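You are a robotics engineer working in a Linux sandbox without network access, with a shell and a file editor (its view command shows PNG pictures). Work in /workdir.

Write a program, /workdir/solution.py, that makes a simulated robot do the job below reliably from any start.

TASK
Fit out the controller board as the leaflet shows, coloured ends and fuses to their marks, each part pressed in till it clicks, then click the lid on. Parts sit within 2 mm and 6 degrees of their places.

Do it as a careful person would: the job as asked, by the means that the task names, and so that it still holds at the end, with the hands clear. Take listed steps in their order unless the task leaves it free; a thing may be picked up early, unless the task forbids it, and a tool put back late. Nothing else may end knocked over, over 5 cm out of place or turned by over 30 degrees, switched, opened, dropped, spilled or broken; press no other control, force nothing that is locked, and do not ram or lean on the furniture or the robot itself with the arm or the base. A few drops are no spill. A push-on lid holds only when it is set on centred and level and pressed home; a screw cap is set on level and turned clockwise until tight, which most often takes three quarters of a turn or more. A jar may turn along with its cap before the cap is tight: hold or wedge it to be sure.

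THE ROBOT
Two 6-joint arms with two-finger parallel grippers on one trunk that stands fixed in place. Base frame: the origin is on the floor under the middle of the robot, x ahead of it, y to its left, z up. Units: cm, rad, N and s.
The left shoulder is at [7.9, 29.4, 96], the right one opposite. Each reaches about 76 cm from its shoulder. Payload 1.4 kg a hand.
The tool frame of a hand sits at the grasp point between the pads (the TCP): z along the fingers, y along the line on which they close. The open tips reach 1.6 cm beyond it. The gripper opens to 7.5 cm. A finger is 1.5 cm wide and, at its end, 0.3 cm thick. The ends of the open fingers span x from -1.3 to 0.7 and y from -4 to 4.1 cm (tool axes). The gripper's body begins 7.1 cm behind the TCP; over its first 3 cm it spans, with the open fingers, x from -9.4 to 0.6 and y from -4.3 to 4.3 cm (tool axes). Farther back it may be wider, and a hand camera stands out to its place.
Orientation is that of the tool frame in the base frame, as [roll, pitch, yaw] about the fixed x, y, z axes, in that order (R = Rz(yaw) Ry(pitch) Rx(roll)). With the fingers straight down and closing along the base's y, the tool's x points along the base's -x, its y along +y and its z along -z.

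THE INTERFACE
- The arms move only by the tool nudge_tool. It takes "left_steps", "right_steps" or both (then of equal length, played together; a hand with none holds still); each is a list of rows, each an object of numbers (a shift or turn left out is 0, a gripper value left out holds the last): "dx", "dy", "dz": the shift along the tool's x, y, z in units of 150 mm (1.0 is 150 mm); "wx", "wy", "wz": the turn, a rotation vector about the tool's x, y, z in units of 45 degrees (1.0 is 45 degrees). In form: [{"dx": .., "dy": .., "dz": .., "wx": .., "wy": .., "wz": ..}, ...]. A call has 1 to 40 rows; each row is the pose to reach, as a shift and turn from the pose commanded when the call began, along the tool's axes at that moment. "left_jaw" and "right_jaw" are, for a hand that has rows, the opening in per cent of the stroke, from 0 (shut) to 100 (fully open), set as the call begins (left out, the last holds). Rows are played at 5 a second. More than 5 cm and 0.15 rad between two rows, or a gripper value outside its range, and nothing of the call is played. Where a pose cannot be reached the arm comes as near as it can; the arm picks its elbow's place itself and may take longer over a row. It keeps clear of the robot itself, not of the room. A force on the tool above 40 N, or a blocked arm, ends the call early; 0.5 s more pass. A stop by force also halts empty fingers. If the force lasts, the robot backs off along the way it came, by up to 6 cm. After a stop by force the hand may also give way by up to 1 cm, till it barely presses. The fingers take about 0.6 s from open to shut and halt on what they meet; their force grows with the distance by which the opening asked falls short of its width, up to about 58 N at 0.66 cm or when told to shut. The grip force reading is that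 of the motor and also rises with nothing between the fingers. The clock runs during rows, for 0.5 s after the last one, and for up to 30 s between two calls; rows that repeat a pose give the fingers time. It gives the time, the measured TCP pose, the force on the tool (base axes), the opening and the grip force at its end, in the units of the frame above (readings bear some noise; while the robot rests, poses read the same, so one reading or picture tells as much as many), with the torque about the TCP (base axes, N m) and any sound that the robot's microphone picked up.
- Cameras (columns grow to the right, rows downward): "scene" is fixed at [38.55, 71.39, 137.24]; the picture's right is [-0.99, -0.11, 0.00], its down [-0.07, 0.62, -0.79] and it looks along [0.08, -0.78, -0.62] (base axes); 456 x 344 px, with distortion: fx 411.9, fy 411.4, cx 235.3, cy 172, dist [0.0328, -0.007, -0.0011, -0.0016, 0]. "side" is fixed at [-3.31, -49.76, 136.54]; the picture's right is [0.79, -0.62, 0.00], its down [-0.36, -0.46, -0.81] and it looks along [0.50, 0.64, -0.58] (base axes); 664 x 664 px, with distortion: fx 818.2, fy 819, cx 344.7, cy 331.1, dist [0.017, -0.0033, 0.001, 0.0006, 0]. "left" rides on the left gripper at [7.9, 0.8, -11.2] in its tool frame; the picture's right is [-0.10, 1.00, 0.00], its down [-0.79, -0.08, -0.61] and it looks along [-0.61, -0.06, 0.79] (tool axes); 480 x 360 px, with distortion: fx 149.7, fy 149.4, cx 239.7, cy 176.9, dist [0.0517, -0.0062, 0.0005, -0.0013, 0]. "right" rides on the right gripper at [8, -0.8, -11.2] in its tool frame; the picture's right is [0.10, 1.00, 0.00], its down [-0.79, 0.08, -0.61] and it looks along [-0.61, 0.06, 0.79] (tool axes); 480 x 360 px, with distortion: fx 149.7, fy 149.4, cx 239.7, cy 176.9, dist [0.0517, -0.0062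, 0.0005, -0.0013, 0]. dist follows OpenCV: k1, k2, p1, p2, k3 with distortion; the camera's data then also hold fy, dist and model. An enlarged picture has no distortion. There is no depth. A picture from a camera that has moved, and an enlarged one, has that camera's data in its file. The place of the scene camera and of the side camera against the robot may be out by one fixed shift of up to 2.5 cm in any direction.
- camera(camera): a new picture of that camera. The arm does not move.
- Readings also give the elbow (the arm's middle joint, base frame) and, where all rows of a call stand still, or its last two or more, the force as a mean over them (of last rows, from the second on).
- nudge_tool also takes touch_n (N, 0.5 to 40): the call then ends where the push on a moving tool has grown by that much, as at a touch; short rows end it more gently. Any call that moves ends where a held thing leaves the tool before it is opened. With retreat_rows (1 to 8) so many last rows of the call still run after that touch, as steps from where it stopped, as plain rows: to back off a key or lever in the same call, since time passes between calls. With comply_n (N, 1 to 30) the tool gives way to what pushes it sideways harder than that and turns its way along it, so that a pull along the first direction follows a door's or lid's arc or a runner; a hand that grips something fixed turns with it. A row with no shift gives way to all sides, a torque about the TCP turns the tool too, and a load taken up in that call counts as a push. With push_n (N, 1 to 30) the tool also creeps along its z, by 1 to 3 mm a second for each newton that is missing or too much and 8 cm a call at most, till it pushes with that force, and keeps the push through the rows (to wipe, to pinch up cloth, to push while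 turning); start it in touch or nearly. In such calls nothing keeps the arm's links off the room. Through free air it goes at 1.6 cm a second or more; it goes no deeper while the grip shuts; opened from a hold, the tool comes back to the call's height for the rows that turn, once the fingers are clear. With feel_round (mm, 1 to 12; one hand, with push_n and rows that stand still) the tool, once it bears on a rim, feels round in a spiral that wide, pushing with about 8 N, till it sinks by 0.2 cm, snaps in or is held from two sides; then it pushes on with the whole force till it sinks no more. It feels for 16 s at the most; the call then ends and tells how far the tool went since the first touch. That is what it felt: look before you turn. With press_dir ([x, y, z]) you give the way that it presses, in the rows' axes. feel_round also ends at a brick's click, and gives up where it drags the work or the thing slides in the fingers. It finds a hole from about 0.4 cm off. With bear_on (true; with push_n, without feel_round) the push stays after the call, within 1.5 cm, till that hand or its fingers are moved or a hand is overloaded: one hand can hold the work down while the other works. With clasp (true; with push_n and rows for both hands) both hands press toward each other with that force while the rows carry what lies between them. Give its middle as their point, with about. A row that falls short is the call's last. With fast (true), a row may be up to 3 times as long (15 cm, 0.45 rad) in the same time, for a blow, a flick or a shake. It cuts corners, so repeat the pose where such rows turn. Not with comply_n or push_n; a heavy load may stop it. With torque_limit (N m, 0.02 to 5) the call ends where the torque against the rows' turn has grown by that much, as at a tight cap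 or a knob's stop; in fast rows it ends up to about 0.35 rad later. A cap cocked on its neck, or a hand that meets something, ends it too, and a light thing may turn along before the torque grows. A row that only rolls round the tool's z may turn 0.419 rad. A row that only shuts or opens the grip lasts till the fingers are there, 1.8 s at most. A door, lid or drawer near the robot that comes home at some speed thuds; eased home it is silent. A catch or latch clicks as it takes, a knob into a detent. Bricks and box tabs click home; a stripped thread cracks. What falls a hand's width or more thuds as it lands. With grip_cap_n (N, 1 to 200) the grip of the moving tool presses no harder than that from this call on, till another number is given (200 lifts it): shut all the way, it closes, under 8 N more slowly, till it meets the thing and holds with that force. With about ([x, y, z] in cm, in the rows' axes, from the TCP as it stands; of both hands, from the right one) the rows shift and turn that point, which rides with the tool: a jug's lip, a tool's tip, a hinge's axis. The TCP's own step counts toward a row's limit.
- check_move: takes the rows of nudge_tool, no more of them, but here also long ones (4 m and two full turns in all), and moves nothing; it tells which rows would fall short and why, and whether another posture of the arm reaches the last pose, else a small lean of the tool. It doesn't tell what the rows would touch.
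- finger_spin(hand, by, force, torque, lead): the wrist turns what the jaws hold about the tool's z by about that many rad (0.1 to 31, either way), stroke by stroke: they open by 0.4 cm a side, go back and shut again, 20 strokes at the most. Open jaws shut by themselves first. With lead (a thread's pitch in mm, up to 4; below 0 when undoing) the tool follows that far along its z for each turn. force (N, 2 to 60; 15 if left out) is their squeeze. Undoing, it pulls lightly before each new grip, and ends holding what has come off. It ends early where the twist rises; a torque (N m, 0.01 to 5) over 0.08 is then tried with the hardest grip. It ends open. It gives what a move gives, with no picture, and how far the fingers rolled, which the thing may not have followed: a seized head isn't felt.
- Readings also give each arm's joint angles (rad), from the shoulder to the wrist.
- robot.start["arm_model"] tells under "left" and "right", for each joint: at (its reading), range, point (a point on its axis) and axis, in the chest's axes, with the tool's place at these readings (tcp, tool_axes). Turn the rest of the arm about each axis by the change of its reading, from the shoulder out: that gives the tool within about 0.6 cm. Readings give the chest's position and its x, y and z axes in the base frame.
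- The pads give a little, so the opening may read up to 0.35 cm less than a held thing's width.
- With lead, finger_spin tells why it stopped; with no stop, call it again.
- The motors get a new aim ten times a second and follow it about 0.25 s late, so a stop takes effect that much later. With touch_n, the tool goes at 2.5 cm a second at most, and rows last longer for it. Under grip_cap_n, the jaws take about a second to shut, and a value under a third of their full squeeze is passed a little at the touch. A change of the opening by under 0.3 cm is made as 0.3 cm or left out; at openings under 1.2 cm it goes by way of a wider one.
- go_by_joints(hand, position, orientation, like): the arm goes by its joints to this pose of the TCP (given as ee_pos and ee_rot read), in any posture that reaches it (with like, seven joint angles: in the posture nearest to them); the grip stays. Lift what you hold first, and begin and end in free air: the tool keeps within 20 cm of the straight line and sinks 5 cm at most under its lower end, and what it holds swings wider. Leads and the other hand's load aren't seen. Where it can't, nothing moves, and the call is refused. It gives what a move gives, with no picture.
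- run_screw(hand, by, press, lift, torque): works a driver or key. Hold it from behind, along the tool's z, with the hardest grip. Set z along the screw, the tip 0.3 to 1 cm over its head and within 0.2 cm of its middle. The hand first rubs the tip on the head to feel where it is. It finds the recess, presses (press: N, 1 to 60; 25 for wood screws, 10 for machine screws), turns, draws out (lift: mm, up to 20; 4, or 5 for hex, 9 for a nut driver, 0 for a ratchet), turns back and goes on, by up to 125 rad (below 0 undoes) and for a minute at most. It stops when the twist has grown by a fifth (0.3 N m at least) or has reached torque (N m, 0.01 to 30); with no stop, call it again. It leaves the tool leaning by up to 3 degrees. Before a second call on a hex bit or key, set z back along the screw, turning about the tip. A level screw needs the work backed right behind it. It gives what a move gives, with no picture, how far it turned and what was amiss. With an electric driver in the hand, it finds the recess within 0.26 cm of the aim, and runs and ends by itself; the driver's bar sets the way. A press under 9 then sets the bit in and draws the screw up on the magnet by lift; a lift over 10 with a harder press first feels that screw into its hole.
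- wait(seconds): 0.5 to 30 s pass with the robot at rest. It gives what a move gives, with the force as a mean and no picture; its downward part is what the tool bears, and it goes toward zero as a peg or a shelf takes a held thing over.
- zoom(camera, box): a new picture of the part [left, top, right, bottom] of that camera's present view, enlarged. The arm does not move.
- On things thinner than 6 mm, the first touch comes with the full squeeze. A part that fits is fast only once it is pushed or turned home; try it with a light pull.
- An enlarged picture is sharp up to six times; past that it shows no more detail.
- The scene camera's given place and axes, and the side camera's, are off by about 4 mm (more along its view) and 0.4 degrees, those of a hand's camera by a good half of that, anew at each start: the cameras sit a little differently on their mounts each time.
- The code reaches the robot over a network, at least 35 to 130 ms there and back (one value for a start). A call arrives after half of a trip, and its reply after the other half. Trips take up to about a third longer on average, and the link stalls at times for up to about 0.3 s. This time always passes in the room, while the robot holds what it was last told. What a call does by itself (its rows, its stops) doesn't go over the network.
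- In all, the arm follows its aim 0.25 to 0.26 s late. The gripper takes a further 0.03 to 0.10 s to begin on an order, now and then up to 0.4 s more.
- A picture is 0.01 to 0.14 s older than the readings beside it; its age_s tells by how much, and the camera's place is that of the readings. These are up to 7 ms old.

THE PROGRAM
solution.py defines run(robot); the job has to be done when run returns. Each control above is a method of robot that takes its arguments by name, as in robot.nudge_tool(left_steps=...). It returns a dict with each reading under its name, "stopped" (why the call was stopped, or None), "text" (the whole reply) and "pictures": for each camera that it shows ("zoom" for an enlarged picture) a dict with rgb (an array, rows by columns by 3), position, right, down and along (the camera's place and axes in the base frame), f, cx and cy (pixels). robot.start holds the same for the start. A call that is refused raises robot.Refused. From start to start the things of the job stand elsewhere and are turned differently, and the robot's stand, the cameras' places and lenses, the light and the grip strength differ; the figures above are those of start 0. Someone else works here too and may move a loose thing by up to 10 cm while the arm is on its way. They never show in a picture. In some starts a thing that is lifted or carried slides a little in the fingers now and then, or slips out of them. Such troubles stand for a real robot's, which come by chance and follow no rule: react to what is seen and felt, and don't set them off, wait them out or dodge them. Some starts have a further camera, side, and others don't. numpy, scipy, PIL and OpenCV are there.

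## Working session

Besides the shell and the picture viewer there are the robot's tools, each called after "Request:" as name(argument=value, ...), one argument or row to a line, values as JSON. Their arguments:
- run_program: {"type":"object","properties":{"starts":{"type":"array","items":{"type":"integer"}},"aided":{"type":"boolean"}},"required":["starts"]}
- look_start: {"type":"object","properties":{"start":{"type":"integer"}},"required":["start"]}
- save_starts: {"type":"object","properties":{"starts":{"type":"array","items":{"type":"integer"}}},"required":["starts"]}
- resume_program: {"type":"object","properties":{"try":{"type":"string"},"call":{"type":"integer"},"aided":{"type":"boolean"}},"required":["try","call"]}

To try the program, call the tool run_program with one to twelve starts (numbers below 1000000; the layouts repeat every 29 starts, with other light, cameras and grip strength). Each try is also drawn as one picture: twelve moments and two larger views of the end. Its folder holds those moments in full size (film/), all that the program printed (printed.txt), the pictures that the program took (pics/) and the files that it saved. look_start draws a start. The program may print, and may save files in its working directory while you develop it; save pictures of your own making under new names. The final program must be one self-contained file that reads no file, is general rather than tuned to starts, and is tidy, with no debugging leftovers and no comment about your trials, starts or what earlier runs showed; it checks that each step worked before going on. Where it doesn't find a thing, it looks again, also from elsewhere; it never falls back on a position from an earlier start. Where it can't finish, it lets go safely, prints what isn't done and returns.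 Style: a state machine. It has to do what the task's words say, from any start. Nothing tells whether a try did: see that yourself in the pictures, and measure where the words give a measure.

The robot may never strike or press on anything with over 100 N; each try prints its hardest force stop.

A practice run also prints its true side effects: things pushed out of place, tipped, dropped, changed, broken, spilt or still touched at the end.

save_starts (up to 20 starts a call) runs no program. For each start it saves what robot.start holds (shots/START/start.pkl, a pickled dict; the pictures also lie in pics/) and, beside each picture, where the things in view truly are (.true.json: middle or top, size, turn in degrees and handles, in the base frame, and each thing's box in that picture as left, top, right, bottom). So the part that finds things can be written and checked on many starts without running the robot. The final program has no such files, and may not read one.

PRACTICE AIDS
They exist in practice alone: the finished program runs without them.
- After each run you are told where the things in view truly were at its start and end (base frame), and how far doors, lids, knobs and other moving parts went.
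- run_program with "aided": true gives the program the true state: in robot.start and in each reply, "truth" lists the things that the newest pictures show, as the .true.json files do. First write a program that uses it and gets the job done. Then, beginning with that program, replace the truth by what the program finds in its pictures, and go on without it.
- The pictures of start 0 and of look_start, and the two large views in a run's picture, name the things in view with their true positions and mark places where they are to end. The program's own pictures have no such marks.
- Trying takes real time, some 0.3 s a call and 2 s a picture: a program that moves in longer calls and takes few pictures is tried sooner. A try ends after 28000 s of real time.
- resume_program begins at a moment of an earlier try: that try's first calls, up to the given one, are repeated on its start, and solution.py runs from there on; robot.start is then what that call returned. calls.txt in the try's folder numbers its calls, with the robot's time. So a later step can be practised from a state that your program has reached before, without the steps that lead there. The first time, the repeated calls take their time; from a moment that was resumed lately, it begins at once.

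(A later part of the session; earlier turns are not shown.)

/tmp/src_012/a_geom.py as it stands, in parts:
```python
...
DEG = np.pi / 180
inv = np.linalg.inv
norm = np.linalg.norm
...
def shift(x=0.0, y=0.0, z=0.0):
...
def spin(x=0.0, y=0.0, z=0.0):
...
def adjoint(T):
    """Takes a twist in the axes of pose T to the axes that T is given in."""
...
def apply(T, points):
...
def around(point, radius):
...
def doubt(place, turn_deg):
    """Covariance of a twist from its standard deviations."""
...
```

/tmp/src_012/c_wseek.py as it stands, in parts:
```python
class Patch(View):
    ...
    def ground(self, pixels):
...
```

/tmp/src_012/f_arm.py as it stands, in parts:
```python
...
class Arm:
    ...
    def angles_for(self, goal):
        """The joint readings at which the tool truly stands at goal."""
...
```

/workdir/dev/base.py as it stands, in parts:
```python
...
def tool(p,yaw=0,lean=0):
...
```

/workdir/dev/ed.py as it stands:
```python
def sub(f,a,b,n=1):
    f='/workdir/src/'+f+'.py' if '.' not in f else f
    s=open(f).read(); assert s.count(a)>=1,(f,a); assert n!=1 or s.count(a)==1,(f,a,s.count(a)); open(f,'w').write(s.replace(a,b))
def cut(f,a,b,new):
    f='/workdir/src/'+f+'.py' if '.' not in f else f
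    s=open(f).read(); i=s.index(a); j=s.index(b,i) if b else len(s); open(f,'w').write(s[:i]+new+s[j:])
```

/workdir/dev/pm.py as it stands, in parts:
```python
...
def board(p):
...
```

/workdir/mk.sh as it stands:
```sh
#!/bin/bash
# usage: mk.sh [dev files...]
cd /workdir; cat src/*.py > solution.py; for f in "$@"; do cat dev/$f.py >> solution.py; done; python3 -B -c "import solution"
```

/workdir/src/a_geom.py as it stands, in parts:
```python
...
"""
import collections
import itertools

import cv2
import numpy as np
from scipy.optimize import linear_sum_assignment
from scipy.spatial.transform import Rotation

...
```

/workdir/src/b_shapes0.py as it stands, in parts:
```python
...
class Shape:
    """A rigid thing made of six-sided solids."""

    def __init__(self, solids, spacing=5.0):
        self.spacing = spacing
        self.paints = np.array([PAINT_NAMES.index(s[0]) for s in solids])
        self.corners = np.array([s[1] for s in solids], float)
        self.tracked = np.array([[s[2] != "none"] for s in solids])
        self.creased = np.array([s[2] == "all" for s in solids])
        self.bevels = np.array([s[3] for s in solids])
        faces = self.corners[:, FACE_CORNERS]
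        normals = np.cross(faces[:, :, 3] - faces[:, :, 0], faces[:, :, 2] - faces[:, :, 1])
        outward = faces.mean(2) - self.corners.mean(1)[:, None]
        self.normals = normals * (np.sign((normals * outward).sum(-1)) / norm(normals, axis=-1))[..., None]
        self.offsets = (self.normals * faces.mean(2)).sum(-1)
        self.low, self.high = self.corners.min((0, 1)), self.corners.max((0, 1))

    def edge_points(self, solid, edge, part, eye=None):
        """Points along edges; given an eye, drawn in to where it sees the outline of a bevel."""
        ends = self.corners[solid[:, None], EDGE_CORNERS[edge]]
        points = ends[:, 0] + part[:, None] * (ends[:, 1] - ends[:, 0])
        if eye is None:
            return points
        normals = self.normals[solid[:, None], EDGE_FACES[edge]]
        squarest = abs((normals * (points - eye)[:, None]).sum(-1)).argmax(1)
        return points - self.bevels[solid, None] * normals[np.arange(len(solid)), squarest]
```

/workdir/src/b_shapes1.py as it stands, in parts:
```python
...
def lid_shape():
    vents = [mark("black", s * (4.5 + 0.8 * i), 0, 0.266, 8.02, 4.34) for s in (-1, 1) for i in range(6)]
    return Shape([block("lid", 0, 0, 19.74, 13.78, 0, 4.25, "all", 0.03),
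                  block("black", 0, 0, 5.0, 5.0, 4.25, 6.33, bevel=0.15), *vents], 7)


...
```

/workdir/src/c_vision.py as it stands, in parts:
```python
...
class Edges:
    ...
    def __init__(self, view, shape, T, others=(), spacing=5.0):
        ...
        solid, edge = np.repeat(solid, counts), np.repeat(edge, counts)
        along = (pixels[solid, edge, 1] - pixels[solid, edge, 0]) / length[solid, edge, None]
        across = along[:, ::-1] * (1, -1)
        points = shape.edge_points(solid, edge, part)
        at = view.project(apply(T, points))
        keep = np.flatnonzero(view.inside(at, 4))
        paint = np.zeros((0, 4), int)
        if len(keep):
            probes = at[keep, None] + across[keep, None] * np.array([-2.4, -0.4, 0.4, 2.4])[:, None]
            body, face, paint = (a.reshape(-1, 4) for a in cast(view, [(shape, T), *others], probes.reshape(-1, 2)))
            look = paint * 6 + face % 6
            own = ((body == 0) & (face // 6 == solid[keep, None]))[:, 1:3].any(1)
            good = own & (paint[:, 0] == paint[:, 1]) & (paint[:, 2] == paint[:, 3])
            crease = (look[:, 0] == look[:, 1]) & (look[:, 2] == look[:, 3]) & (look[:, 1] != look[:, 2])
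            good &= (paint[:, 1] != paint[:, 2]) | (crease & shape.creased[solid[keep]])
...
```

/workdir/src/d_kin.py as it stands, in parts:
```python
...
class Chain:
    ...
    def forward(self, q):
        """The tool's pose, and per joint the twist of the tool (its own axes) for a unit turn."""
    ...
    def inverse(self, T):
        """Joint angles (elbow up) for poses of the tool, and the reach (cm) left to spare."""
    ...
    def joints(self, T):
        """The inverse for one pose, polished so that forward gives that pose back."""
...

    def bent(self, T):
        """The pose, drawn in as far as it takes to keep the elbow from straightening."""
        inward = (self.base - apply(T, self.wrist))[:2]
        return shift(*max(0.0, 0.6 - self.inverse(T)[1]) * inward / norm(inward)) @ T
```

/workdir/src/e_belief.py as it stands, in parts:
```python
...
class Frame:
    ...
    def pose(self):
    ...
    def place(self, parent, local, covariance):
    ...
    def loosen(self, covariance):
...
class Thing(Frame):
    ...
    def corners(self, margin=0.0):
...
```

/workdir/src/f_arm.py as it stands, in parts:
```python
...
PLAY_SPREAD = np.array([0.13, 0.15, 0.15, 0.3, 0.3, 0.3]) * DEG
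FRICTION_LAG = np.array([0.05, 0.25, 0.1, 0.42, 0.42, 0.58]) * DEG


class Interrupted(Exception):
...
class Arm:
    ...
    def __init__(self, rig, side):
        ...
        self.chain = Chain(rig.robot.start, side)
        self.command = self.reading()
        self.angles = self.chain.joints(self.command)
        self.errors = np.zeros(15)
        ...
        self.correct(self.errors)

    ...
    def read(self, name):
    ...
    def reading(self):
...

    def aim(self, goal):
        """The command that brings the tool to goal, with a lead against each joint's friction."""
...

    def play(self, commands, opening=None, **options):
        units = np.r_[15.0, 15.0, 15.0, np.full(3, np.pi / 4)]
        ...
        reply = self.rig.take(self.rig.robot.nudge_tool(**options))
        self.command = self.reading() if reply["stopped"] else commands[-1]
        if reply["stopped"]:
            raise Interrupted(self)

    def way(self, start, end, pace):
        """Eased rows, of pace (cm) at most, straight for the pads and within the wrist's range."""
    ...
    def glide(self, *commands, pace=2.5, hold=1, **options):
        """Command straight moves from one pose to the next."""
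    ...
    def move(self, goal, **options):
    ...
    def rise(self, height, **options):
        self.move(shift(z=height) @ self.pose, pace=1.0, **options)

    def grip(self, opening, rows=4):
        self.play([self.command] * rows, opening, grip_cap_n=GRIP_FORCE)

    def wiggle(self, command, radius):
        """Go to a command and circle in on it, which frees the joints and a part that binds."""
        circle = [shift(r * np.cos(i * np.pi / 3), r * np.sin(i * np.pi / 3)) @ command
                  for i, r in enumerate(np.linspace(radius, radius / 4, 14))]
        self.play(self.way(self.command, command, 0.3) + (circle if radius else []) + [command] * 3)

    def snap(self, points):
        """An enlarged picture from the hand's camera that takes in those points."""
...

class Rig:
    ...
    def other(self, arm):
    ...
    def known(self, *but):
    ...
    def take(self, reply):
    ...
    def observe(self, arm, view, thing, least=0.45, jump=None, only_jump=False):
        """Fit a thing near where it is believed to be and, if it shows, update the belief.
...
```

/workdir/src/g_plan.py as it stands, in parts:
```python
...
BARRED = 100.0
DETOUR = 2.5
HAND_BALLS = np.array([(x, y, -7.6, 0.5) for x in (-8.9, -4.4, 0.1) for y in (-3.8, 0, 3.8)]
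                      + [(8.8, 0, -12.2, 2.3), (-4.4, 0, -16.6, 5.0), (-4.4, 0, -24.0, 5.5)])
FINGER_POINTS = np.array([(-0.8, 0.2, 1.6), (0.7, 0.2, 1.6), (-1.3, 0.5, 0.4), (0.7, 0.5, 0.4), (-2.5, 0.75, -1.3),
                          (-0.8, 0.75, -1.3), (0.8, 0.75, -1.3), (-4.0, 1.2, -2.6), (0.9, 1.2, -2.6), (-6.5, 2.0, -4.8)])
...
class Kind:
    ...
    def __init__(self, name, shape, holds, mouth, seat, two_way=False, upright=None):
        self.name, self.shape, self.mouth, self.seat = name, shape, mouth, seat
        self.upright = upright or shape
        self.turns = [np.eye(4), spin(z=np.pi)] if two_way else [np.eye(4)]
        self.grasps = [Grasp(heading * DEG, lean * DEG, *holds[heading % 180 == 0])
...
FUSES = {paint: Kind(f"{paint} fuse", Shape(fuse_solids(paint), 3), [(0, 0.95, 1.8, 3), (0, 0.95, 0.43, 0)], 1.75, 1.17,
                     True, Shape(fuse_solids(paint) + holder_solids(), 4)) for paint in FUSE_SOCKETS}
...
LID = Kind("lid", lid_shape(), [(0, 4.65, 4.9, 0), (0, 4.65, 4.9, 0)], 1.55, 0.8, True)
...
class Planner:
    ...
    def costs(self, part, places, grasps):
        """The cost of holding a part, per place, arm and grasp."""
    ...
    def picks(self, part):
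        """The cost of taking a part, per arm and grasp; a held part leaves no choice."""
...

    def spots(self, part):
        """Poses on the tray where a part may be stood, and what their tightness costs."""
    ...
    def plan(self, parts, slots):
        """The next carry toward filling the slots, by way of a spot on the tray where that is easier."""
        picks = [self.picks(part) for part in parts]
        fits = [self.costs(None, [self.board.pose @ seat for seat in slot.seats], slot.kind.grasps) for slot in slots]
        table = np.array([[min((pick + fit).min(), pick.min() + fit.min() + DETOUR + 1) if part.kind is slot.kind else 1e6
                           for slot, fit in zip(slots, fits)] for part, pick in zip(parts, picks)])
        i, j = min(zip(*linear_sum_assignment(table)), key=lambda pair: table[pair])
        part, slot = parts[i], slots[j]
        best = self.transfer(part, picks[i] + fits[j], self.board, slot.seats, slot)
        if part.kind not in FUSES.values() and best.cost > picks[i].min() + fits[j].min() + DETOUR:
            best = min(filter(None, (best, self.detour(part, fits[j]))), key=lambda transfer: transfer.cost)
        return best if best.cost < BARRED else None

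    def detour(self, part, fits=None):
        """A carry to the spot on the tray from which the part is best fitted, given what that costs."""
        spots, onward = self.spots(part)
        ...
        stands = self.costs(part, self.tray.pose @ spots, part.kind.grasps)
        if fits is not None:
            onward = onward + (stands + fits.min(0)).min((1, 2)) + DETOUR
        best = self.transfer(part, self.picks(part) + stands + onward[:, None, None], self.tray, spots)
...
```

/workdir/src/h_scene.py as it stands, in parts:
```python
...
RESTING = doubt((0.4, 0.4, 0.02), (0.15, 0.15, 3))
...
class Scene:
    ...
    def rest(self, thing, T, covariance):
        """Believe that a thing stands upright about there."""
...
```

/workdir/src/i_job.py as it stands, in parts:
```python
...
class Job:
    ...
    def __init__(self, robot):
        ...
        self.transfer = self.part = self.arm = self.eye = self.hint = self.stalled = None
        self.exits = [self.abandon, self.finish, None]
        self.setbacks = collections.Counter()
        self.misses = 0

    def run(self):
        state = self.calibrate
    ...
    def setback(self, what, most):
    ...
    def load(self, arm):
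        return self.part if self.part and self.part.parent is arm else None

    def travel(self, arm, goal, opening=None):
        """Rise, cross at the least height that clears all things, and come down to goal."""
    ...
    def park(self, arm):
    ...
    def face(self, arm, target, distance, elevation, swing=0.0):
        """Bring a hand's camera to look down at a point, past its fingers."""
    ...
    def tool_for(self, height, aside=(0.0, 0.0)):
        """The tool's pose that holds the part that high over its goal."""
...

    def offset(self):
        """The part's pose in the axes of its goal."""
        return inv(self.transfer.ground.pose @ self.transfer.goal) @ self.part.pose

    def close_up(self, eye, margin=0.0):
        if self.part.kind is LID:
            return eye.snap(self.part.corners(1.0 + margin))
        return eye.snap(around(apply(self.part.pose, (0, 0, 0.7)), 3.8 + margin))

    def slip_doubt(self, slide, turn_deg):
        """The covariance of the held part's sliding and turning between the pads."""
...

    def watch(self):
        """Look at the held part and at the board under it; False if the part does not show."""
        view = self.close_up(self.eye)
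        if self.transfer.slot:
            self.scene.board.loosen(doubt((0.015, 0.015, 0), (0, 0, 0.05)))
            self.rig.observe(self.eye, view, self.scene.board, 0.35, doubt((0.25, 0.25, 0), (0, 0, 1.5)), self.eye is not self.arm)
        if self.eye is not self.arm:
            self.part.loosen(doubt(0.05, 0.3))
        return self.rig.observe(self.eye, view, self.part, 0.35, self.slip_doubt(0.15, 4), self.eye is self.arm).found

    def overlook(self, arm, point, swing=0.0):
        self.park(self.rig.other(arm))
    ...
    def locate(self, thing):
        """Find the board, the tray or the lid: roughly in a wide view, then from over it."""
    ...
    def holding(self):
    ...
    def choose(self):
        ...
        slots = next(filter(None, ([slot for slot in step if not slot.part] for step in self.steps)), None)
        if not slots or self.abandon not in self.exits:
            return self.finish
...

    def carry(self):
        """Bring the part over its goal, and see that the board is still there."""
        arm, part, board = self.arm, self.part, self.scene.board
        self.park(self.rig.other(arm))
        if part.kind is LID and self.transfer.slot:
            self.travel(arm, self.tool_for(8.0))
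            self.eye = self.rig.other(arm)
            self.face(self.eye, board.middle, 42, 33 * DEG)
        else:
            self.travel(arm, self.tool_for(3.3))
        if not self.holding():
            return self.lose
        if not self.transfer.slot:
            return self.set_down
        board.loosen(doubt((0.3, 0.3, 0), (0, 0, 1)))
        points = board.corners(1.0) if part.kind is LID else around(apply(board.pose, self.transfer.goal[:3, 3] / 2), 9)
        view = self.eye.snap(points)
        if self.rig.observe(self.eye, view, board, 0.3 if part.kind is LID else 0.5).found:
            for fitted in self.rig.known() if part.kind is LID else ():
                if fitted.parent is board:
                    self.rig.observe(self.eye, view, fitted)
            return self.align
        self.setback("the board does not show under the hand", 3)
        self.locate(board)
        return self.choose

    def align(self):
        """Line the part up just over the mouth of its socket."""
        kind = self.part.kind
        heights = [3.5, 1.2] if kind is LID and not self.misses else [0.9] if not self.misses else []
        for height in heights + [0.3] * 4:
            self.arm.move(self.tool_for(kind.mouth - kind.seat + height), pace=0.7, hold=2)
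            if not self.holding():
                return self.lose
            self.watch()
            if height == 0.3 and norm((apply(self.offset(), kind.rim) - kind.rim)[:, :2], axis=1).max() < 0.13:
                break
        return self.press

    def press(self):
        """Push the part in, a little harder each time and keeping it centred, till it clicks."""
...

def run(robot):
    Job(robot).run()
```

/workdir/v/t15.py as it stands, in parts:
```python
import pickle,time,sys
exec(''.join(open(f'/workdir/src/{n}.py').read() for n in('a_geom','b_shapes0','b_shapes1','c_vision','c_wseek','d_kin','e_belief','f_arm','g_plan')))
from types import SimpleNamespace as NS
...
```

View /workdir/v/a.png

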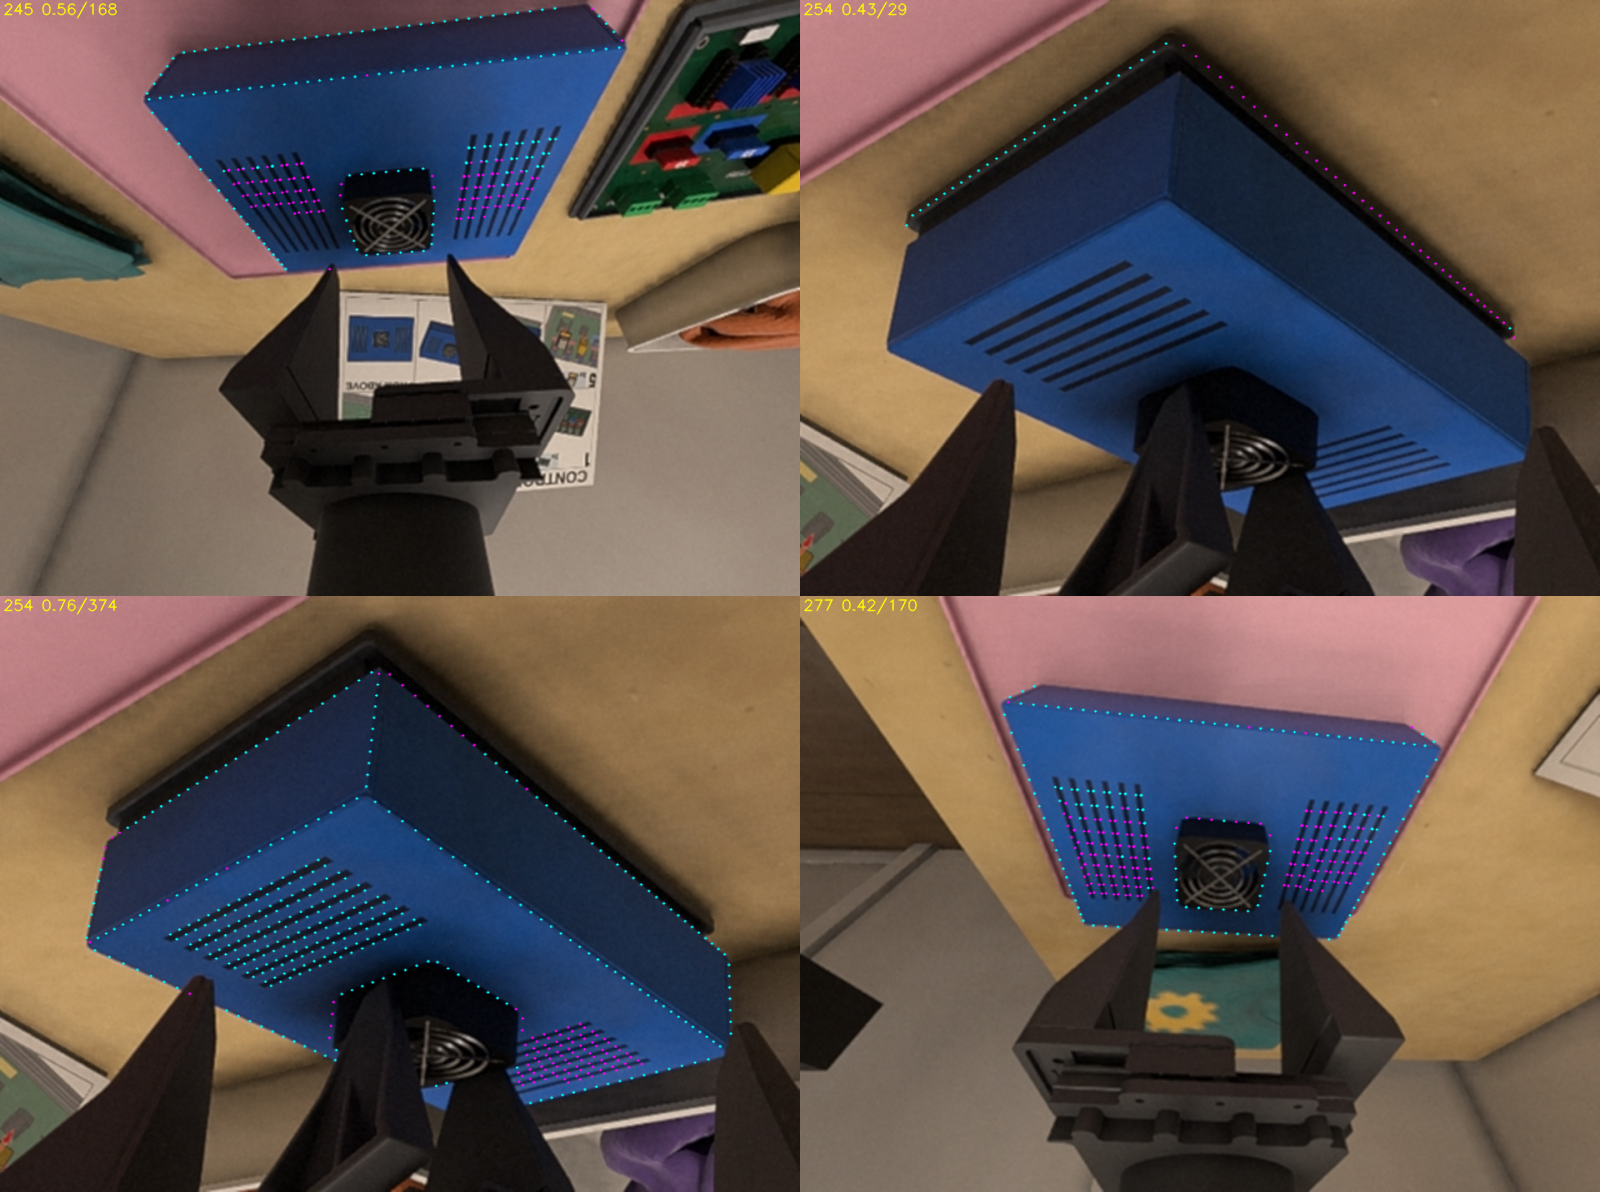

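```bash
cd /workdir && awk '/head 90 lean 30/,/== motor driver right/' runs/015_start29/trace.txt | grep -v "^  [a-z]" | sed 's/board [0-9./]* //; s/motor //' | cut -c5-140 | sed -n '6p;10,23p;27,31p;54,61p'
```

```text
p90 0.63/146 held[ 0.01  0.22  0.07| 4.0 -0.5 -0.3] F[-0. -1. -3.] w0.97
p94 0.60/145 off[ 0.07 -0.09  1.05|-0.2 -0.3  0.1] held[ 0.06  0.12  0.14| 4.2 -1.5 -1.6] F[-8.  2.  1.] w0.97
p95 0.67/161 off[-0.33  0.00  0.09|-0.2  0.2 -0.4] held[ 0.06  0.12  0.14| 4.2 -1.5 -1.6] F[ 6. -2.  4.] w0.97
p96 0.66/156 off[-0.27  0.03  0.11|-0.2  0.7 -0.4] held[ 0.06  0.12  0.14| 4.2 -1.5 -1.6] F[-4. -0.  5.] w0.97
p97 0.68/161 off[-0.27  0.06  0.11| 0.2  1.3 -1.1] held[ 0.06  0.12  0.14| 4.2 -1.5 -1.6] F[ 5. -4. 11.] w0.97
p98 0.67/158 off[-0.27  0.09  0.10| 0.5  1.7 -1.3] held[ 0.06  0.12  0.14| 4.2 -1.5 -1.6] F[ 5. -4. 13.] w0.97
p99 0.69/162 off[-0.27  0.12  0.10| 0.9  2.2 -1.5] held[ 0.06  0.12  0.14| 4.2 -1.5 -1.6] F[ 3. -4. 15.] w0.97
p100 0.69/163 off[-0.27  0.14  0.09| 1.3  2.6 -1.6] held[ 0.06  0.12  0.14| 4.2 -1.5 -1.6] F[ 2. -4. 19.] w0.97
p101 0.66/160 off[-0.28  0.17  0.09| 1.6  3.0 -1.8] held[ 0.06  0.12  0.14| 4.2 -1.5 -1.6] F[ 1. -4. 21.] w0.97
p102 0.68/166 off[-0.29  0.19  0.09| 2.2  3.5 -2.0] held[ 0.06  0.12  0.14| 4.2 -1.5 -1.6] F[ 1. -4. 23.] w1.00
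p103 0.66/162 off[-0.31  0.21  0.08| 2.5  4.0 -2.2] held[ 0.06  0.12  0.14| 4.2 -1.5 -1.6] F[-1. -3. 25.] w1.00
p104 0.67/162 off[-0.32  0.24  0.07| 2.9  4.5 -2.4] held[ 0.06  0.12  0.14| 4.2 -1.5 -1.6] F[-1. -3. 25.] w1.00
! 206 stops so far: 1, the hardest at 42 N / stopped in row 4 (left hand): the force on the tool passed its limit at 42 N (the readings 
p105 0.69/159 off[-0.32 -0.00  0.17|-1.9  5.3 -3.1] held[ 0.06 -0.11  0.22|-0.7 -1.4 -1.7] F[ 4. -2.  7.] w1.00
p106 0.71/159 off[-0.28  0.05  0.12|-0.2  1.0  0.6] held[ 0.06 -0.11  0.22|-0.7 -1.4 -1.7] F[ 8. -2. -2.] w1.00
p110 0.66/155 off[-0.26 -0.15  0.27|-0.4  0.7 -0.0] held[ 0.05 -0.00  0.26| 3.5 -1.4 -1.6] F[-1. -0.  2.] w1.00
p111 0.72/167 off[-0.26 -0.34  0.19|-5.4  0.8 -0.1] held[ 0.05 -0.21  0.26|-1.4 -1.5 -1.8] F[-11.   1.   3.] w1.00
p112 0.71/163 off[-0.26 -0.31  0.19|-5.3  1.2 -0.5] held[ 0.05 -0.21  0.26|-1.4 -1.5 -1.8] F[-8. -2.  7.] w1.00
p113 0.72/166 off[-0.26 -0.28  0.21|-6.2  1.7 -0.6] held[ 0.05 -0.21  0.26|-1.4 -1.5 -1.8] F[-5. -3. 12.] w1.00
p114 0.73/162 off[-0.26 -0.23  0.21|-6.2  1.9 -0.8] held[ 0.05 -0.21  0.26|-1.4 -1.5 -1.8] F[ 2. -6. 17.] w1.00
p135 0.62/137 off[ 0.06 -0.16  0.69|-0.7  0.1 -0.0] held[ 0.04 -0.18  0.39|-0.4 -1.3 -2.0] F[-9.  2.  1.] w1.00
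p136 0.58/131 off[ 0.05 -0.09  0.85|-0.2 -0.0 -0.3] held[ 0.04 -0.18  0.39|-0.4 -1.3 -2.0] F[-5.  2. -0.] w1.00
p137 0.64/139 off[ 0.07 -0.10  0.22|-0.1  0.2 -0.4] held[ 0.04 -0.18  0.39|-0.4 -1.3 -2.0] F[-7.  1.  5.] w1.00
p138 0.69/149 off[ 0.06 -0.08  0.19| 0.3  0.1 -0.6] held[ 0.04 -0.18  0.39|-0.4 -1.3 -2.0] F[ 6. -4.  9.] w1.00
p139 0.67/144 off[ 0.06 -0.08  0.17| 0.3 -0.1 -0.7] held[ 0.04 -0.18  0.39|-0.4 -1.3 -2.0] F[ 5. -5. 13.] w1.00
! 276 heard: snap / stops so far: 3, the hardest at 48 N
p140 0.66/142 off[ 0.05 -0.10  0.09| 0.4  0.1 -0.6] held[ 0.04 -0.18  0.39|-0.4 -1.3 -2.0] F[ 3. -5. 15.] w1.00
p141 0.72/165 off[ 0.03 -0.03 -0.01|-0.5 -0.7  1.0] F[ 3. -1. -1.] w1.90
```

```bash
cd /workdir && cp -r src src_015 && python3 - <<'EOF'
exec(open('dev/ed.py').read())
# kinematics
cut('d_kin','    def bent(self, T):',None,'''    def bent(self, T):
        """The pose, leant a little and then drawn in, as far as it takes to keep the elbow from straightening."""
        inward = (self.base - apply(T, self.wrist)) * (1, 1, 0)
        inward /= norm(inward)
        short = max(0.0, 0.6 - self.inverse(T)[1])
        lean = min(short, 1.3)
        tip = apply(T, (0, 0, 2.5))
        return shift(*tip + (short - lean) * inward) @ spin(*np.cross((0, 0, lean / norm(self.wrist)), inward)) @ shift(*-tip) @ T


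''')
# arm
sub('f_arm','FRICTION_LAG = np.array([0.05, 0.25, 0.1, 0.42, 0.42, 0.58]) * DEG\n','''FRICTION_LAG = np.array([0.05, 0.25, 0.1, 0.42, 0.42, 0.58]) * DEG
GIVE_PER_N_CM = np.array([0.14, 0.14, 0.14, 3.8, 4.0, 5.3]) * DEG / 100
''')
sub('f_arm','''        self.command = self.reading()
        self.angles''','''        self.command, self.adrift = self.reading(), False
        self.angles''')
cut('f_arm','    def aim(self, goal):','    def play(','''    def angles_for(self, goal):
        return self.chain.joints(self.chain.bent(shift(*-self.errors[:3]) @ goal)) - self.errors[3:9] - self.errors[9:]

    def aim(self, goal):
        """The command that brings the tool to goal, with a lead against each joint's friction."""
        angles = self.angles_for(goal)
        return self.chain.forward(angles + FRICTION_LAG * np.tanh(3 * (angles - self.angles) / FRICTION_LAG))[0]

''')
sub('f_arm','''        self.command = self.reading() if reply["stopped"] else commands[-1]
        if reply["stopped"]:
            raise''','''        self.command = commands[-1]
        if reply["stopped"]:
            self.command, self.adrift = self.reading(), True
            raise''')
sub('f_arm','''        self.move(shift(z=height) @ self.pose, pace=1.0, **options)
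''','''        self.move(shift(z=height) @ self.pose, pace=1.0, **options)
        if self.adrift:
            self.settle()

    def settle(self):
        """Shake the joints free of friction, so that the reading tells the command that a stop has left."""
        angles = self.chain.joints(self.command)
        swings = np.r_[np.linspace(3, 0, 28) * np.tile((1, 1, -1, -1), 7), 0, 0]
        self.play([self.chain.forward(angles + swing * FRICTION_LAG)[0] for swing in swings])
        self.command, self.adrift = self.reading(), False
''')
cut('f_arm','    def wiggle(','    def snap(','''    def bear(self, goal, point, force):
        """Keep the tool at goal while the soft joints push it straight down through a point.

        A slight side force circles meanwhile, which frees a part that binds.
        """
        angles = self.angles_for(goal)
        levers = (adjoint(shift(*-point) @ self.pose) @ self.joint_rates)[:3]
        sways = (0.4 + 0.06 * force) * np.r_[np.linspace(1, 0.3, 12), 0, 0, 0] * np.exp(1j * np.pi / 3 * np.arange(15))
        rows = [self.chain.forward(angles + GIVE_PER_N_CM * ((sway.real, sway.imag, -force) @ levers))[0] for sway in sways]
        self.play(self.way(self.command, rows[-1], 0.6) + rows)

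''')
# vision
sub('c_vision','np.array([-2.4, -0.4, 0.4, 2.4])[:, None]','np.array([-shape.finest, -0.4, 0.4, shape.finest])[:, None]')
sub('b_shapes0','''    """A rigid thing made of six-sided solids."""

    def __init__(self, solids, spacing=5.0):
        self.spacing = spacing
''','''    """A rigid thing made of six-sided solids.  Its edges are sampled at a spacing (px),
    and only where the stripes on both sides are wider than finest (px)."""

    def __init__(self, solids, spacing=5.0, finest=2.4):
        self.spacing, self.finest = spacing, finest
''')
sub('b_shapes1','*vents], 7)','*vents], 7, 4.5)')
# planner
sub('g_plan','''                      + [(8.8, 0, -12.2, 2.3), (-4.4, 0, -16.6, 5.0), (-4.4, 0, -24.0, 5.5)])
''','''                      + [(8.8, 0, -12.2, 2.7), (-4.4, 0, -16.6, 5.0), (-4.4, 0, -24.0, 5.5)] + LINE_OF_SIGHT)
''')
sub('g_plan','HAND_BALLS = np','LINE_OF_SIGHT = [(0.5 + 7.4 * u, 0, 1.8 - 13.0 * u, -1.3) for u in np.linspace(0.2, 0.7, 7)]\nHAND_BALLS = np')
sub('g_plan','''    def spots(self, part):''','''    def fits(self, slot):
        """The cost of filling a slot, per seat, arm and grasp; a low camera judges depth badly."""
        grazing = np.array([max(grasp.lean / DEG - 25, 0) / 8 for grasp in slot.kind.grasps])
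        return self.costs(None, [self.board.pose @ seat for seat in slot.seats], slot.kind.grasps) + grazing ** 2

    def spots(self, part):''')
sub('g_plan','''        fits = [self.costs(None, [self.board.pose @ seat for seat in slot.seats], slot.kind.grasps) for slot in slots]
''','''        fits = [self.fits(slot) for slot in slots]
''')
sub('g_plan','''        i, j = min(zip(*linear_sum_assignment(table)), key=lambda pair: table[pair])
''','''        table -= [(self.board.pose @ slot.seats[0])[0, 3] for slot in slots]
        i, j = min(zip(*linear_sum_assignment(table)), key=lambda pair: table[pair])
''')
sub('g_plan','"""The next carry toward filling the slots, by way of a spot on the tray where that is easier."""','"""The next carry toward filling the slots, far ones first, by way of the tray where that is easier."""')
EOF
cat v/t15.py | head -40
```

```text
import pickle,time,sys
exec(''.join(open(f'/workdir/src/{n}.py').read() for n in('a_geom','b_shapes0','b_shapes1','c_vision','c_wseek','d_kin','e_belief','f_arm','g_plan')))
from types import SimpleNamespace as NS
L=pickle.load(open('dev/layouts.pkl','rb'))
K={'motor driver':DRIVER,'red blade fuse':FUSES['red'],'blue blade fuse':FUSES['blue'],'terminal block':TERMINAL,'plug-in relay':RELAY,'radio module':RADIO,'fan lid':LID}
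tp=lambda t:flat_pose(*t['centre'][:2],t['foot_top_z'][0],t['yaw']*DEG)
EX=float(sys.argv[1])
for s in map(int,sys.argv[2:]):
    rig=Rig(NS(start=pickle.load(open(f'shots/{s}/start.pkl','rb')))); W=Frame(rig.belief,np.eye(4),doubt(1,1))
    def add(sh,k,T): t=rig.add(sh,k); t.place(W,T,doubt(1,1)); return t
    parts=[add(K[t['name']].shape,K[t['name']],tp(t)) for t in L[s] if t['name'] in K]
    [add(Shape(holder_solids()),None,p.pose) for p in parts if p.kind in FUSES.values()]
    B=[add(board_shape(),None,tp(t)) for t in L[s] if t['name']=='controller board'][0]
    lid=[p for p in parts if p.kind is LID][0]
    T=add(tray_shape(),None,lid.pose@shift(0,8.3,-.4)@spin(z=-np.pi/2))
    for a in rig.arms: a.errors[0]=EX
    out=[]; pl=Planner(rig,B,T); t0=time.time()
    for step in LEAFLET:
        slots=[Slot(*x) for x in step]
        while slots:
            m=pl.plan([p for p in parts if p.parent is not B and p.kind in[x.kind for x in slots]],slots)
            if not m: out.append('FAIL'); break
            m.part.place(m.ground,m.goal,doubt(1,1)); i=m.part.kind.grasps.index(m.grasp)
            out.append('%s%d/%d:%.0f'%(m.arm.side[0].upper(),i//16,round(m.grasp.lean/DEG),m.cost)+('' if m.slot else '>'))
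            if m.slot: slots.remove(m.slot)
    print('%2d %4d'%(s,yaw_of(B.pose)/DEG),' '.join(out),'%.0fs'%(time.time()-t0))
```

```bash
cd /workdir && python3 - <<'EOF'
exec(open('dev/ed.py').read())
sub('i_job','''        self.misses = 0

    def run''','''        self.misses = self.clicks = 0

    def run''')
sub('i_job','''    def offset(self):
        """The part's pose in the axes of its goal."""
        return inv(self.transfer.ground.pose @ self.transfer.goal) @ self.part.pose
''','''    def offset(self):
        """The part's pose in the axes of its goal."""
        return inv(self.transfer.ground.pose @ self.transfer.goal) @ self.part.pose

    def gaps(self):
        """How far the rim of the part's foot is from its goal at most: sideways and upward."""
        gaps = apply(self.offset(), self.part.kind.rim) - self.part.kind.rim
        return norm(gaps[:, :2], axis=1).max(), gaps[:, 2].max()
''')
cut('i_job','    def watch(self):','    def overlook(','''    def watch(self):
        """Look at the held part and, unless the lid shades it, at the board under it."""
        view = self.close_up(self.eye)
        if self.eye is not self.arm:
            self.part.loosen(doubt(0.05, 0.3))
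        elif self.transfer.slot:
            self.scene.board.loosen(doubt((0.015, 0.015, 0), (0, 0, 0.05)))
            self.rig.observe(self.eye, view, self.scene.board, 0.35, doubt((0.25, 0.25, 0), (0, 0, 1.5)))
        self.rig.observe(self.eye, view, self.part, 0.35, self.slip_doubt(0.15, 4), self.eye is self.arm)

''')
cut('i_job','    def carry(self):','def run(robot):','''    def carry(self):
        """Bring the part over its goal.  The lid blinds its hand, so the other one watches it."""
        arm = self.eye = self.arm
        self.clicks = self.rig.clicks
        self.park(self.rig.other(arm))
        if self.part.kind is LID and self.transfer.slot:
            self.travel(arm, self.tool_for(9.0))
            self.eye = self.rig.other(arm)
            self.face(self.eye, self.scene.board.middle, 42, 33 * DEG)
        else:
            self.travel(arm, self.tool_for(3.3))
        if not self.holding():
            return self.lose
        return self.sight if self.transfer.slot else self.set_down

    def sight(self):
        """See that the board is still there, and just where."""
        board, covered = self.scene.board, self.part.kind is LID
        board.loosen(doubt((0.3, 0.3, 0), (0, 0, 1)))
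        view = self.eye.snap(board.corners(1.0) if covered else around(apply(board.pose, self.transfer.goal[:3, 3] / 2), 9))
        if self.rig.observe(self.eye, view, board, 0.3 if covered else 0.5).found:
            for fitted in self.rig.known():
                if covered and fitted.parent is board:
                    self.rig.observe(self.eye, view, fitted)
            return self.align
        self.setback("the board does not show under the hand", 3)
        self.locate(board)
        return self.choose

    def align(self):
        """Line the part up just over the mouth of its socket."""
        kind = self.part.kind
        for height in ([3.5, 1.2] if kind is LID else [0.9]) + [0.25] * 5:
            self.arm.move(self.tool_for(kind.depth + height), pace=0.7, hold=2)
            if not self.holding():
                return self.lose
            self.watch()
            astray, left = self.gaps()
            if astray < 0.13 and left < kind.depth + 0.45:
                break
        return self.press

    def press(self):
        """Set the part in and push it, a little harder each time, till it clicks.

        After a miss the aim moves out along a spiral.
        """
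        arm, kind = self.arm, self.part.kind
        scale = 2.0 if kind is LID else 1.0
        aside = apply(spin(z=2.4 * self.misses), (0.08 * scale * np.sqrt(max(self.misses - 1, 0)), 0, 0))[:2]
        arm.move(self.tool_for(kind.depth - 0.2, aside), pace=0.3, hold=2)
        self.watch()
        for force in (4, 8, 12, 16, 19, 22, 25, 28):
            astray, left = self.gaps()
            if arm.adrift or astray > scale * (0.25 + 0.05 * self.misses) or (force > 12 and left > kind.depth - 0.15 + 0.04 * self.misses):
                break
            with contextlib.suppress(Interrupted):
                arm.bear(self.tool_for(min(self.offset()[2, 3], kind.depth) - 0.1, aside), self.part.pose[:3, 3], force)
            self.watch()
            if self.rig.clicks > self.clicks and self.gaps()[1] < kind.depth:
                self.transfer.slot.part = self.part
                return self.release
        return self.retry

    def retry(self):
        """Draw the part out again; now and then take a new hold of it."""
        self.misses += 1
        self.arm.rise(9.0 if self.part.kind is LID else 3.0)
        self.setback(f"the {self.part.kind.name} does not click in", 11)
        return self.put_back if self.misses == 4 and self.part.kind.stands else self.sight

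    def put_back(self):
        """Plan to stand a held part on the tray."""
        transfer = self.load(self.arm) and self.planner.detour(self.part, self.transfer.slot)
        if not transfer:
            return self.choose
        self.transfer = transfer
        return self.carry

    def set_down(self):
        """Stand the part on the tray."""
        self.watch()
        self.arm.move(self.tool_for(0.7), pace=0.7, hold=3)
        self.arm.touch_down([0.45] + [0.15] * 8)
        return self.release

    def release(self):
        """Ease off, open the fingers a little and draw them straight up."""
        arm, part = self.arm, self.part
        if self.transfer.slot:
            with contextlib.suppress(Interrupted):
                arm.move(self.tool_for(0.0), pace=0.6, hold=2)
            part.place(self.scene.board, self.transfer.goal, doubt(0.1, 1.5))
        else:
            self.scene.rest(part, part.pose, RESTING)
        arm.grip(arm.opening + 0.9)
        arm.rise(3.5, hold=2)
        return self.inspect

    def inspect(self):
        """See that the part has stayed where it was left, if need be from farther off."""
        for distance in (0, 22):
            if distance:
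                self.face(self.eye, self.part.middle, distance, 55 * DEG)
            view = self.close_up(self.eye)
            if self.transfer.slot and self.eye is self.arm:
                self.rig.observe(self.eye, view, self.scene.board, 0.35)
            if self.rig.observe(self.eye, view, self.part, 0.35).found:
                return self.choose
        return self.lose

    def lose(self):
        if self.transfer.slot:
            self.transfer.slot.part = None
        self.setback(f"the {self.part.kind.name} keeps slipping away", 3)
        return self.forget

    def recover(self):
        """Back off from whatever cut a move short."""
        self.setback("the arm keeps being stopped", 4)
        self.rig.take(self.rig.robot.wait(seconds=1.0))
        if self.stalled is self.arm and not self.load(self.arm):
            self.arm.grip(max(self.arm.opening, self.transfer.grasp.width + 1.0))
        self.stalled.rise(3.0)
        if self.load(self.arm) and not self.holding():
            return self.lose
        return self.choose if self.transfer else self.calibrate

    def finish(self):
        """Let go of a part that is still held where it rests on something, and take both hands away."""
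        if self.load(self.arm):
            self.arm.touch_down([0.4] * 40)
            self.part.parent = None
            self.arm.grip(self.arm.opening + 0.9)
        for arm in self.rig.arms:
            self.park(arm)


''')
sub('i_job','self.exits = [self.abandon, self.finish, None]','self.exits = [self.put_back, self.finish, None]')
sub('i_job','self.abandon not in self.exits','self.put_back not in self.exits')
sub('i_job','return self.part if self.part and self.part.parent is arm else None','return self.part if arm and self.part and self.part.parent is arm else None')
sub('a_geom','import collections\n','import collections\nimport contextlib\n')
sub('f_arm','    def grip(self,','''    def touch_down(self, steps):
        """Go down step by step until something bears the tool."""
        free = self.push
        for step in steps:
            self.glide(shift(z=-step) @ self.command, pace=0.3, hold=3)
            if self.push > max(free, 0) + 2.5:
                break

    def grip(self,''')
sub('g_plan','''        self.name, self.shape, self.mouth, self.seat = name, shape, mouth, seat
        self.upright = upright or shape
''','''        self.name, self.shape, self.seat, self.depth = name, shape, seat, mouth - seat
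        self.stands, self.upright = not upright, upright or shape
''')
sub('g_plan','if part.kind not in FUSES.values() and best.cost','if part.kind.stands and best.cost')
sub('g_plan','self.detour(part, fits[j])','self.detour(part, slot)')
sub('g_plan','''    def detour(self, part, fits=None):
        """A carry to the spot on the tray from which the part is best fitted, given what that costs."""''','''    def detour(self, part, slot):
        """A carry to a spot on the tray; given a slot, to the one from which it is best filled."""''')
sub('g_plan','''        if fits is not None:
            onward = onward + (stands + fits.min(0)).min((1, 2)) + DETOUR''','''        if slot:
            onward = onward + (stands + self.fits(slot).min(0)).min((1, 2)) + DETOUR''')
EOF
./mk.sh trace; (python3 v/t15.py 3.0 0 1 5 10 11 20 25 > v/o1.txt &  python3 v/t15.py -3.0 0 1 5 10 11 20 25 > v/o2.txt; wait); cat v/o1.txt v/o2.txt
```

```text
 0    0 L0/20:1 R1/25:5> L0/25:2 L1/10:0 L1/30:2 L1/15:0 L0/10:0 L0/10:0 L0/10:0 L0/10:0 L0/25:1 L0/30:1 R1/10:3> L0/20:0 2s
 1   35 L0/15:1 R1/20:3> L3/10:0 R1/25:3> L3/10:0 L0/30:2 L0/25:1 L0/10:0 L0/10:0 L0/10:0 L0/10:0 L0/10:1 L0/30:1 R1/10:3> L1/20:0 3s
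 5  168 R1/25:5> R1/20:7> R2/15:6> L2/30:2 L1/35:6> L1/25:1 R1/30:6> L2/25:2 L1/15:0 L1/20:0 L0/30:1 L0/20:0 R2/10:3> L2/20:0 R2/10:3> L2/25:1 R1/10:3> L1/15:0 R1/10:3> L1/15:0 R0/10:5> L0/30:1 7s
10   11 L0/30:2 L1/35:4> L0/20:1 L3/10:0 L1/30:3> L3/10:0 R1/25:3> L3/10:0 L0/10:0 L0/10:0 L0/15:0 L0/10:0 L0/15:1 R1/15:3> L0/10:0 R1/10:3> L1/25:0 4s
11 -174 L1/25:2 R1/20:3> L1/15:0 R1/10:3> L1/15:0 R2/20:1 R2/15:1 L0/15:0 L0/15:0 L1/20:0 R1/10:3> L1/10:0 R1/10:3> L0/10:0 R1/10:3> L1/15:0 R0/35:4 6s
20 -175 R1/20:4> L1/25:1 L1/35:5> L2/25:2 L1/15:0 L1/25:0 L1/15:0 L0/25:0 L0/15:0 L0/10:3> L2/20:0 L1/15:0 L0/30:2 L1/10:0 R1/10:3> L1/20:0 3s
25   16 R1/25:3> L3/15:0 R1/10:3> L3/15:0 R1/15:3> R1/20:3> L3/20:0 L3/15:0 R1/15:3> L3/15:0 L0/15:0 L0/10:0 L0/25:0 R1/25:1 L0/30:2 R1/10:3> L0/15:0 R0/35:5 5s
 0    0 L0/35:4 R1/40:7> L1/35:6> L0/30:2 L0/15:1 R1/35:6> L0/25:2 L1/30:2 L0/20:0 L0/10:0 L0/25:0 L0/15:0 L0/35:4 R1/25:4> L0/30:1 R1/10:4> L0/25:0 3s
 1   35 L1/35:4> L1/25:3> L3/10:0 R1/40:5> L3/10:0 L1/35:4> L3/10:0 L3/5:0 R1/30:5> L3/10:0 L0/10:0 L0/10:0 L0/15:0 L0/25:0 L0/20:1 R1/20:3> L0/10:0 R0/15:4> L3/30:1 4s
 5  168 R1/30:12> R1/25:13> R3/15:7> L2/30:2 R1/30:14> FAIL L0/40:5 L0/30:2 R2/20:8> L2/40:5 R2/25:5> L2/30:1 R1/20:4> L0/30:1 R2/0:5> L2/30:2 R0/15:10> L0/40:6 5s
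10   11 R1/45:6> L0/20:1 L1/40:4> R1/35:5> L0/15:1 L3/10:0 L1/30:3> L3/10:0 L1/35:4> L3/10:0 L0/10:0 L0/10:0 L0/25:0 L0/30:1 L0/25:1 R1/25:3> L0/15:0 R1/15:4> L1/25:0 4s
11 -174 R1/25:7> R1/30:11> R1/30:20> L2/30:3 L1/25:1 R1/25:6> R1/20:7> L1/25:3 L1/25:1 L1/25:0 L0/25:0 L0/25:0 R2/10:3> R2/10:3> L2/25:1 L2/20:0 R1/15:3> L0/20:0 R1/10:3> L1/20:0 R1/10:9> L0/35:5 7s
20 -175 L1/45:10> L1/35:6> L2/25:1 L1/40:10> L2/30:3 R1/30:13> L2/35:6 L1/25:1 L1/15:0 L0/35:3 L0/25:1 L1/15:4> L2/25:0 R1/15:4> L2/30:2 R1/20:3> L0/20:0 L1/20:0 R1/10:4> L0/25:0 5s
25   16 R1/20:5> L0/30:2 R1/25:4> L3/25:0 R1/25:4> L3/25:1 R1/35:5> L0/25:1 R1/30:5> L0/25:1 L0/25:0 L0/15:0 R1/15:3> L0/25:0 R1/10:3> L0/25:0 R1/10:6> L0/35:3 R1/15:3> L0/25:1 R1/10:10> L0/40:6 7s
```

```bash
cd /workdir && python3 - <<'EOF'
exec(open('dev/ed.py').read())
cut('g_plan','        picks = [self.picks(part) for part in parts]','    def detour(','''        options = []
        for (part, pick), (slot, fit) in itertools.product([(p, self.picks(p)) for p in parts], [(s, self.fits(s)) for s in slots]):
            if part.kind is slot.kind:
                direct = self.transfer(part, pick + fit, self.board, slot.seats, slot)
                at_best = min(direct.cost, pick.min() + fit.min() + DETOUR)
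                options.append((at_best - pick.min() / 2 - (self.board.pose @ direct.goal)[0, 3], at_best, direct))
        for _, at_best, best in sorted(options, key=lambda option: option[0]):
            if best.part.kind.stands and at_best < min(best.cost, BARRED):
                best = min(filter(None, (best, self.detour(best.part, best.slot))), key=lambda transfer: transfer.cost)
            if best.cost < BARRED:
                return best
        return None

''')
sub('a_geom','from scipy.optimize import linear_sum_assignment\n','')
EOF
./mk.sh trace; (python3 v/t15.py 0 $(seq 0 28) > v/o1.txt &  python3 v/t15.py -3.5 $(seq 0 28) > v/o2.txt; wait); for f in v/o1.txt v/o2.txt; do grep -c FAIL $f; grep -o '>' $f | wc -l; grep -oE '/(3[05]|4[05]|50):[0-9]+ ' $f | cut -d: -f1 | sort | uniq -c | tr '\n' ' '; grep -E '^ ?(0|5|11|25) ' $f; done
```

```text
0
121
     36 /30       7 /35       1 /40  0    0 L0/30:2 L0/25:1 L1/30:4> L0/15:1 R1/30:3> L1/10:0 R1/35:4> L1/10:0 L0/15:0 L0/10:0 L0/15:0 L0/10:0 L0/30:2 R1/20:3> L0/20:0 R1/15:3> L0/25:1 4s
 5  168 R1/20:6> L2/35:4 R1/25:5> L2/30:2 R1/25:5> L2/30:2 R1/30:4> L1/25:1 R1/35:4> L1/20:0 L0/35:3 L0/25:0 R2/10:5> L2/30:2 R2/15:3> L2/25:0 R1/15:3> L0/20:0 R1/10:3> L1/20:0 R0/10:7> L0/35:3 8s
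11 -174 R1/10:4> L2/25:2 R1/15:3> L1/20:0 R1/20:3> L1/15:0 R1/20:3> L1/15:0 R1/25:3> L1/15:0 L0/20:0 L0/20:0 L1/25:2 R1/10:3> L1/15:0 R1/10:3> L0/15:0 R1/10:3> L1/20:0 R0/40:6 7s
25   16 R1/15:4> L3/25:1 R1/20:3> L3/20:0 R1/20:3> L3/20:0 R1/25:3> L3/20:0 R1/30:4> L0/20:1 L0/20:0 L0/10:0 L0/30:1 R1/10:3> L0/20:0 L0/35:4 R1/10:3> L0/20:0 R1/10:7> L0/35:3 8s
0
168
     56 /30      11 /35       7 /40  0    0 L0/35:5 L1/35:6> L0/30:2 L1/35:5> L0/25:1 R1/35:5> L0/20:1 L1/45:5> L1/10:0 L0/20:0 L0/15:0 L0/20:0 L0/25:0 L0/35:5 R1/25:4> L0/30:1 R1/15:4> L0/25:1 4s
 5  168 R1/30:9> L2/35:4 R1/35:15> L2/40:9 R1/35:10> L2/30:4 R1/35:11> L2/30:4 R1/45:6> L1/25:1 L0/40:6 L0/30:2 R2/20:8> L2/40:5 L1/35:5> L2/30:2 R1/20:3> L0/25:0 R1/15:4> L1/25:1 R0/15:10> L0/40:6 7s
11 -174 R2/20:7> L2/30:2 R1/25:7> L2/30:3 R1/25:3> L1/25:0 R1/30:4> L1/20:0 R1/35:4> L1/20:0 L0/25:1 L0/25:0 R2/10:3> L2/25:0 R2/15:3> L2/20:0 R1/15:3> L0/20:0 R1/10:3> L1/20:0 R1/10:10> L0/40:5 8s
25   16 R1/20:5> L0/30:2 R1/25:4> L0/25:1 R1/25:4> L3/25:0 R1/30:5> L0/25:1 R1/35:5> L0/25:1 L0/25:1 L0/15:0 R1/10:3> L0/25:0 R1/15:3> L0/25:0 R1/10:6> L0/35:4 R1/15:4> L0/30:1 R1/10:11> L0/40:7 7s
```

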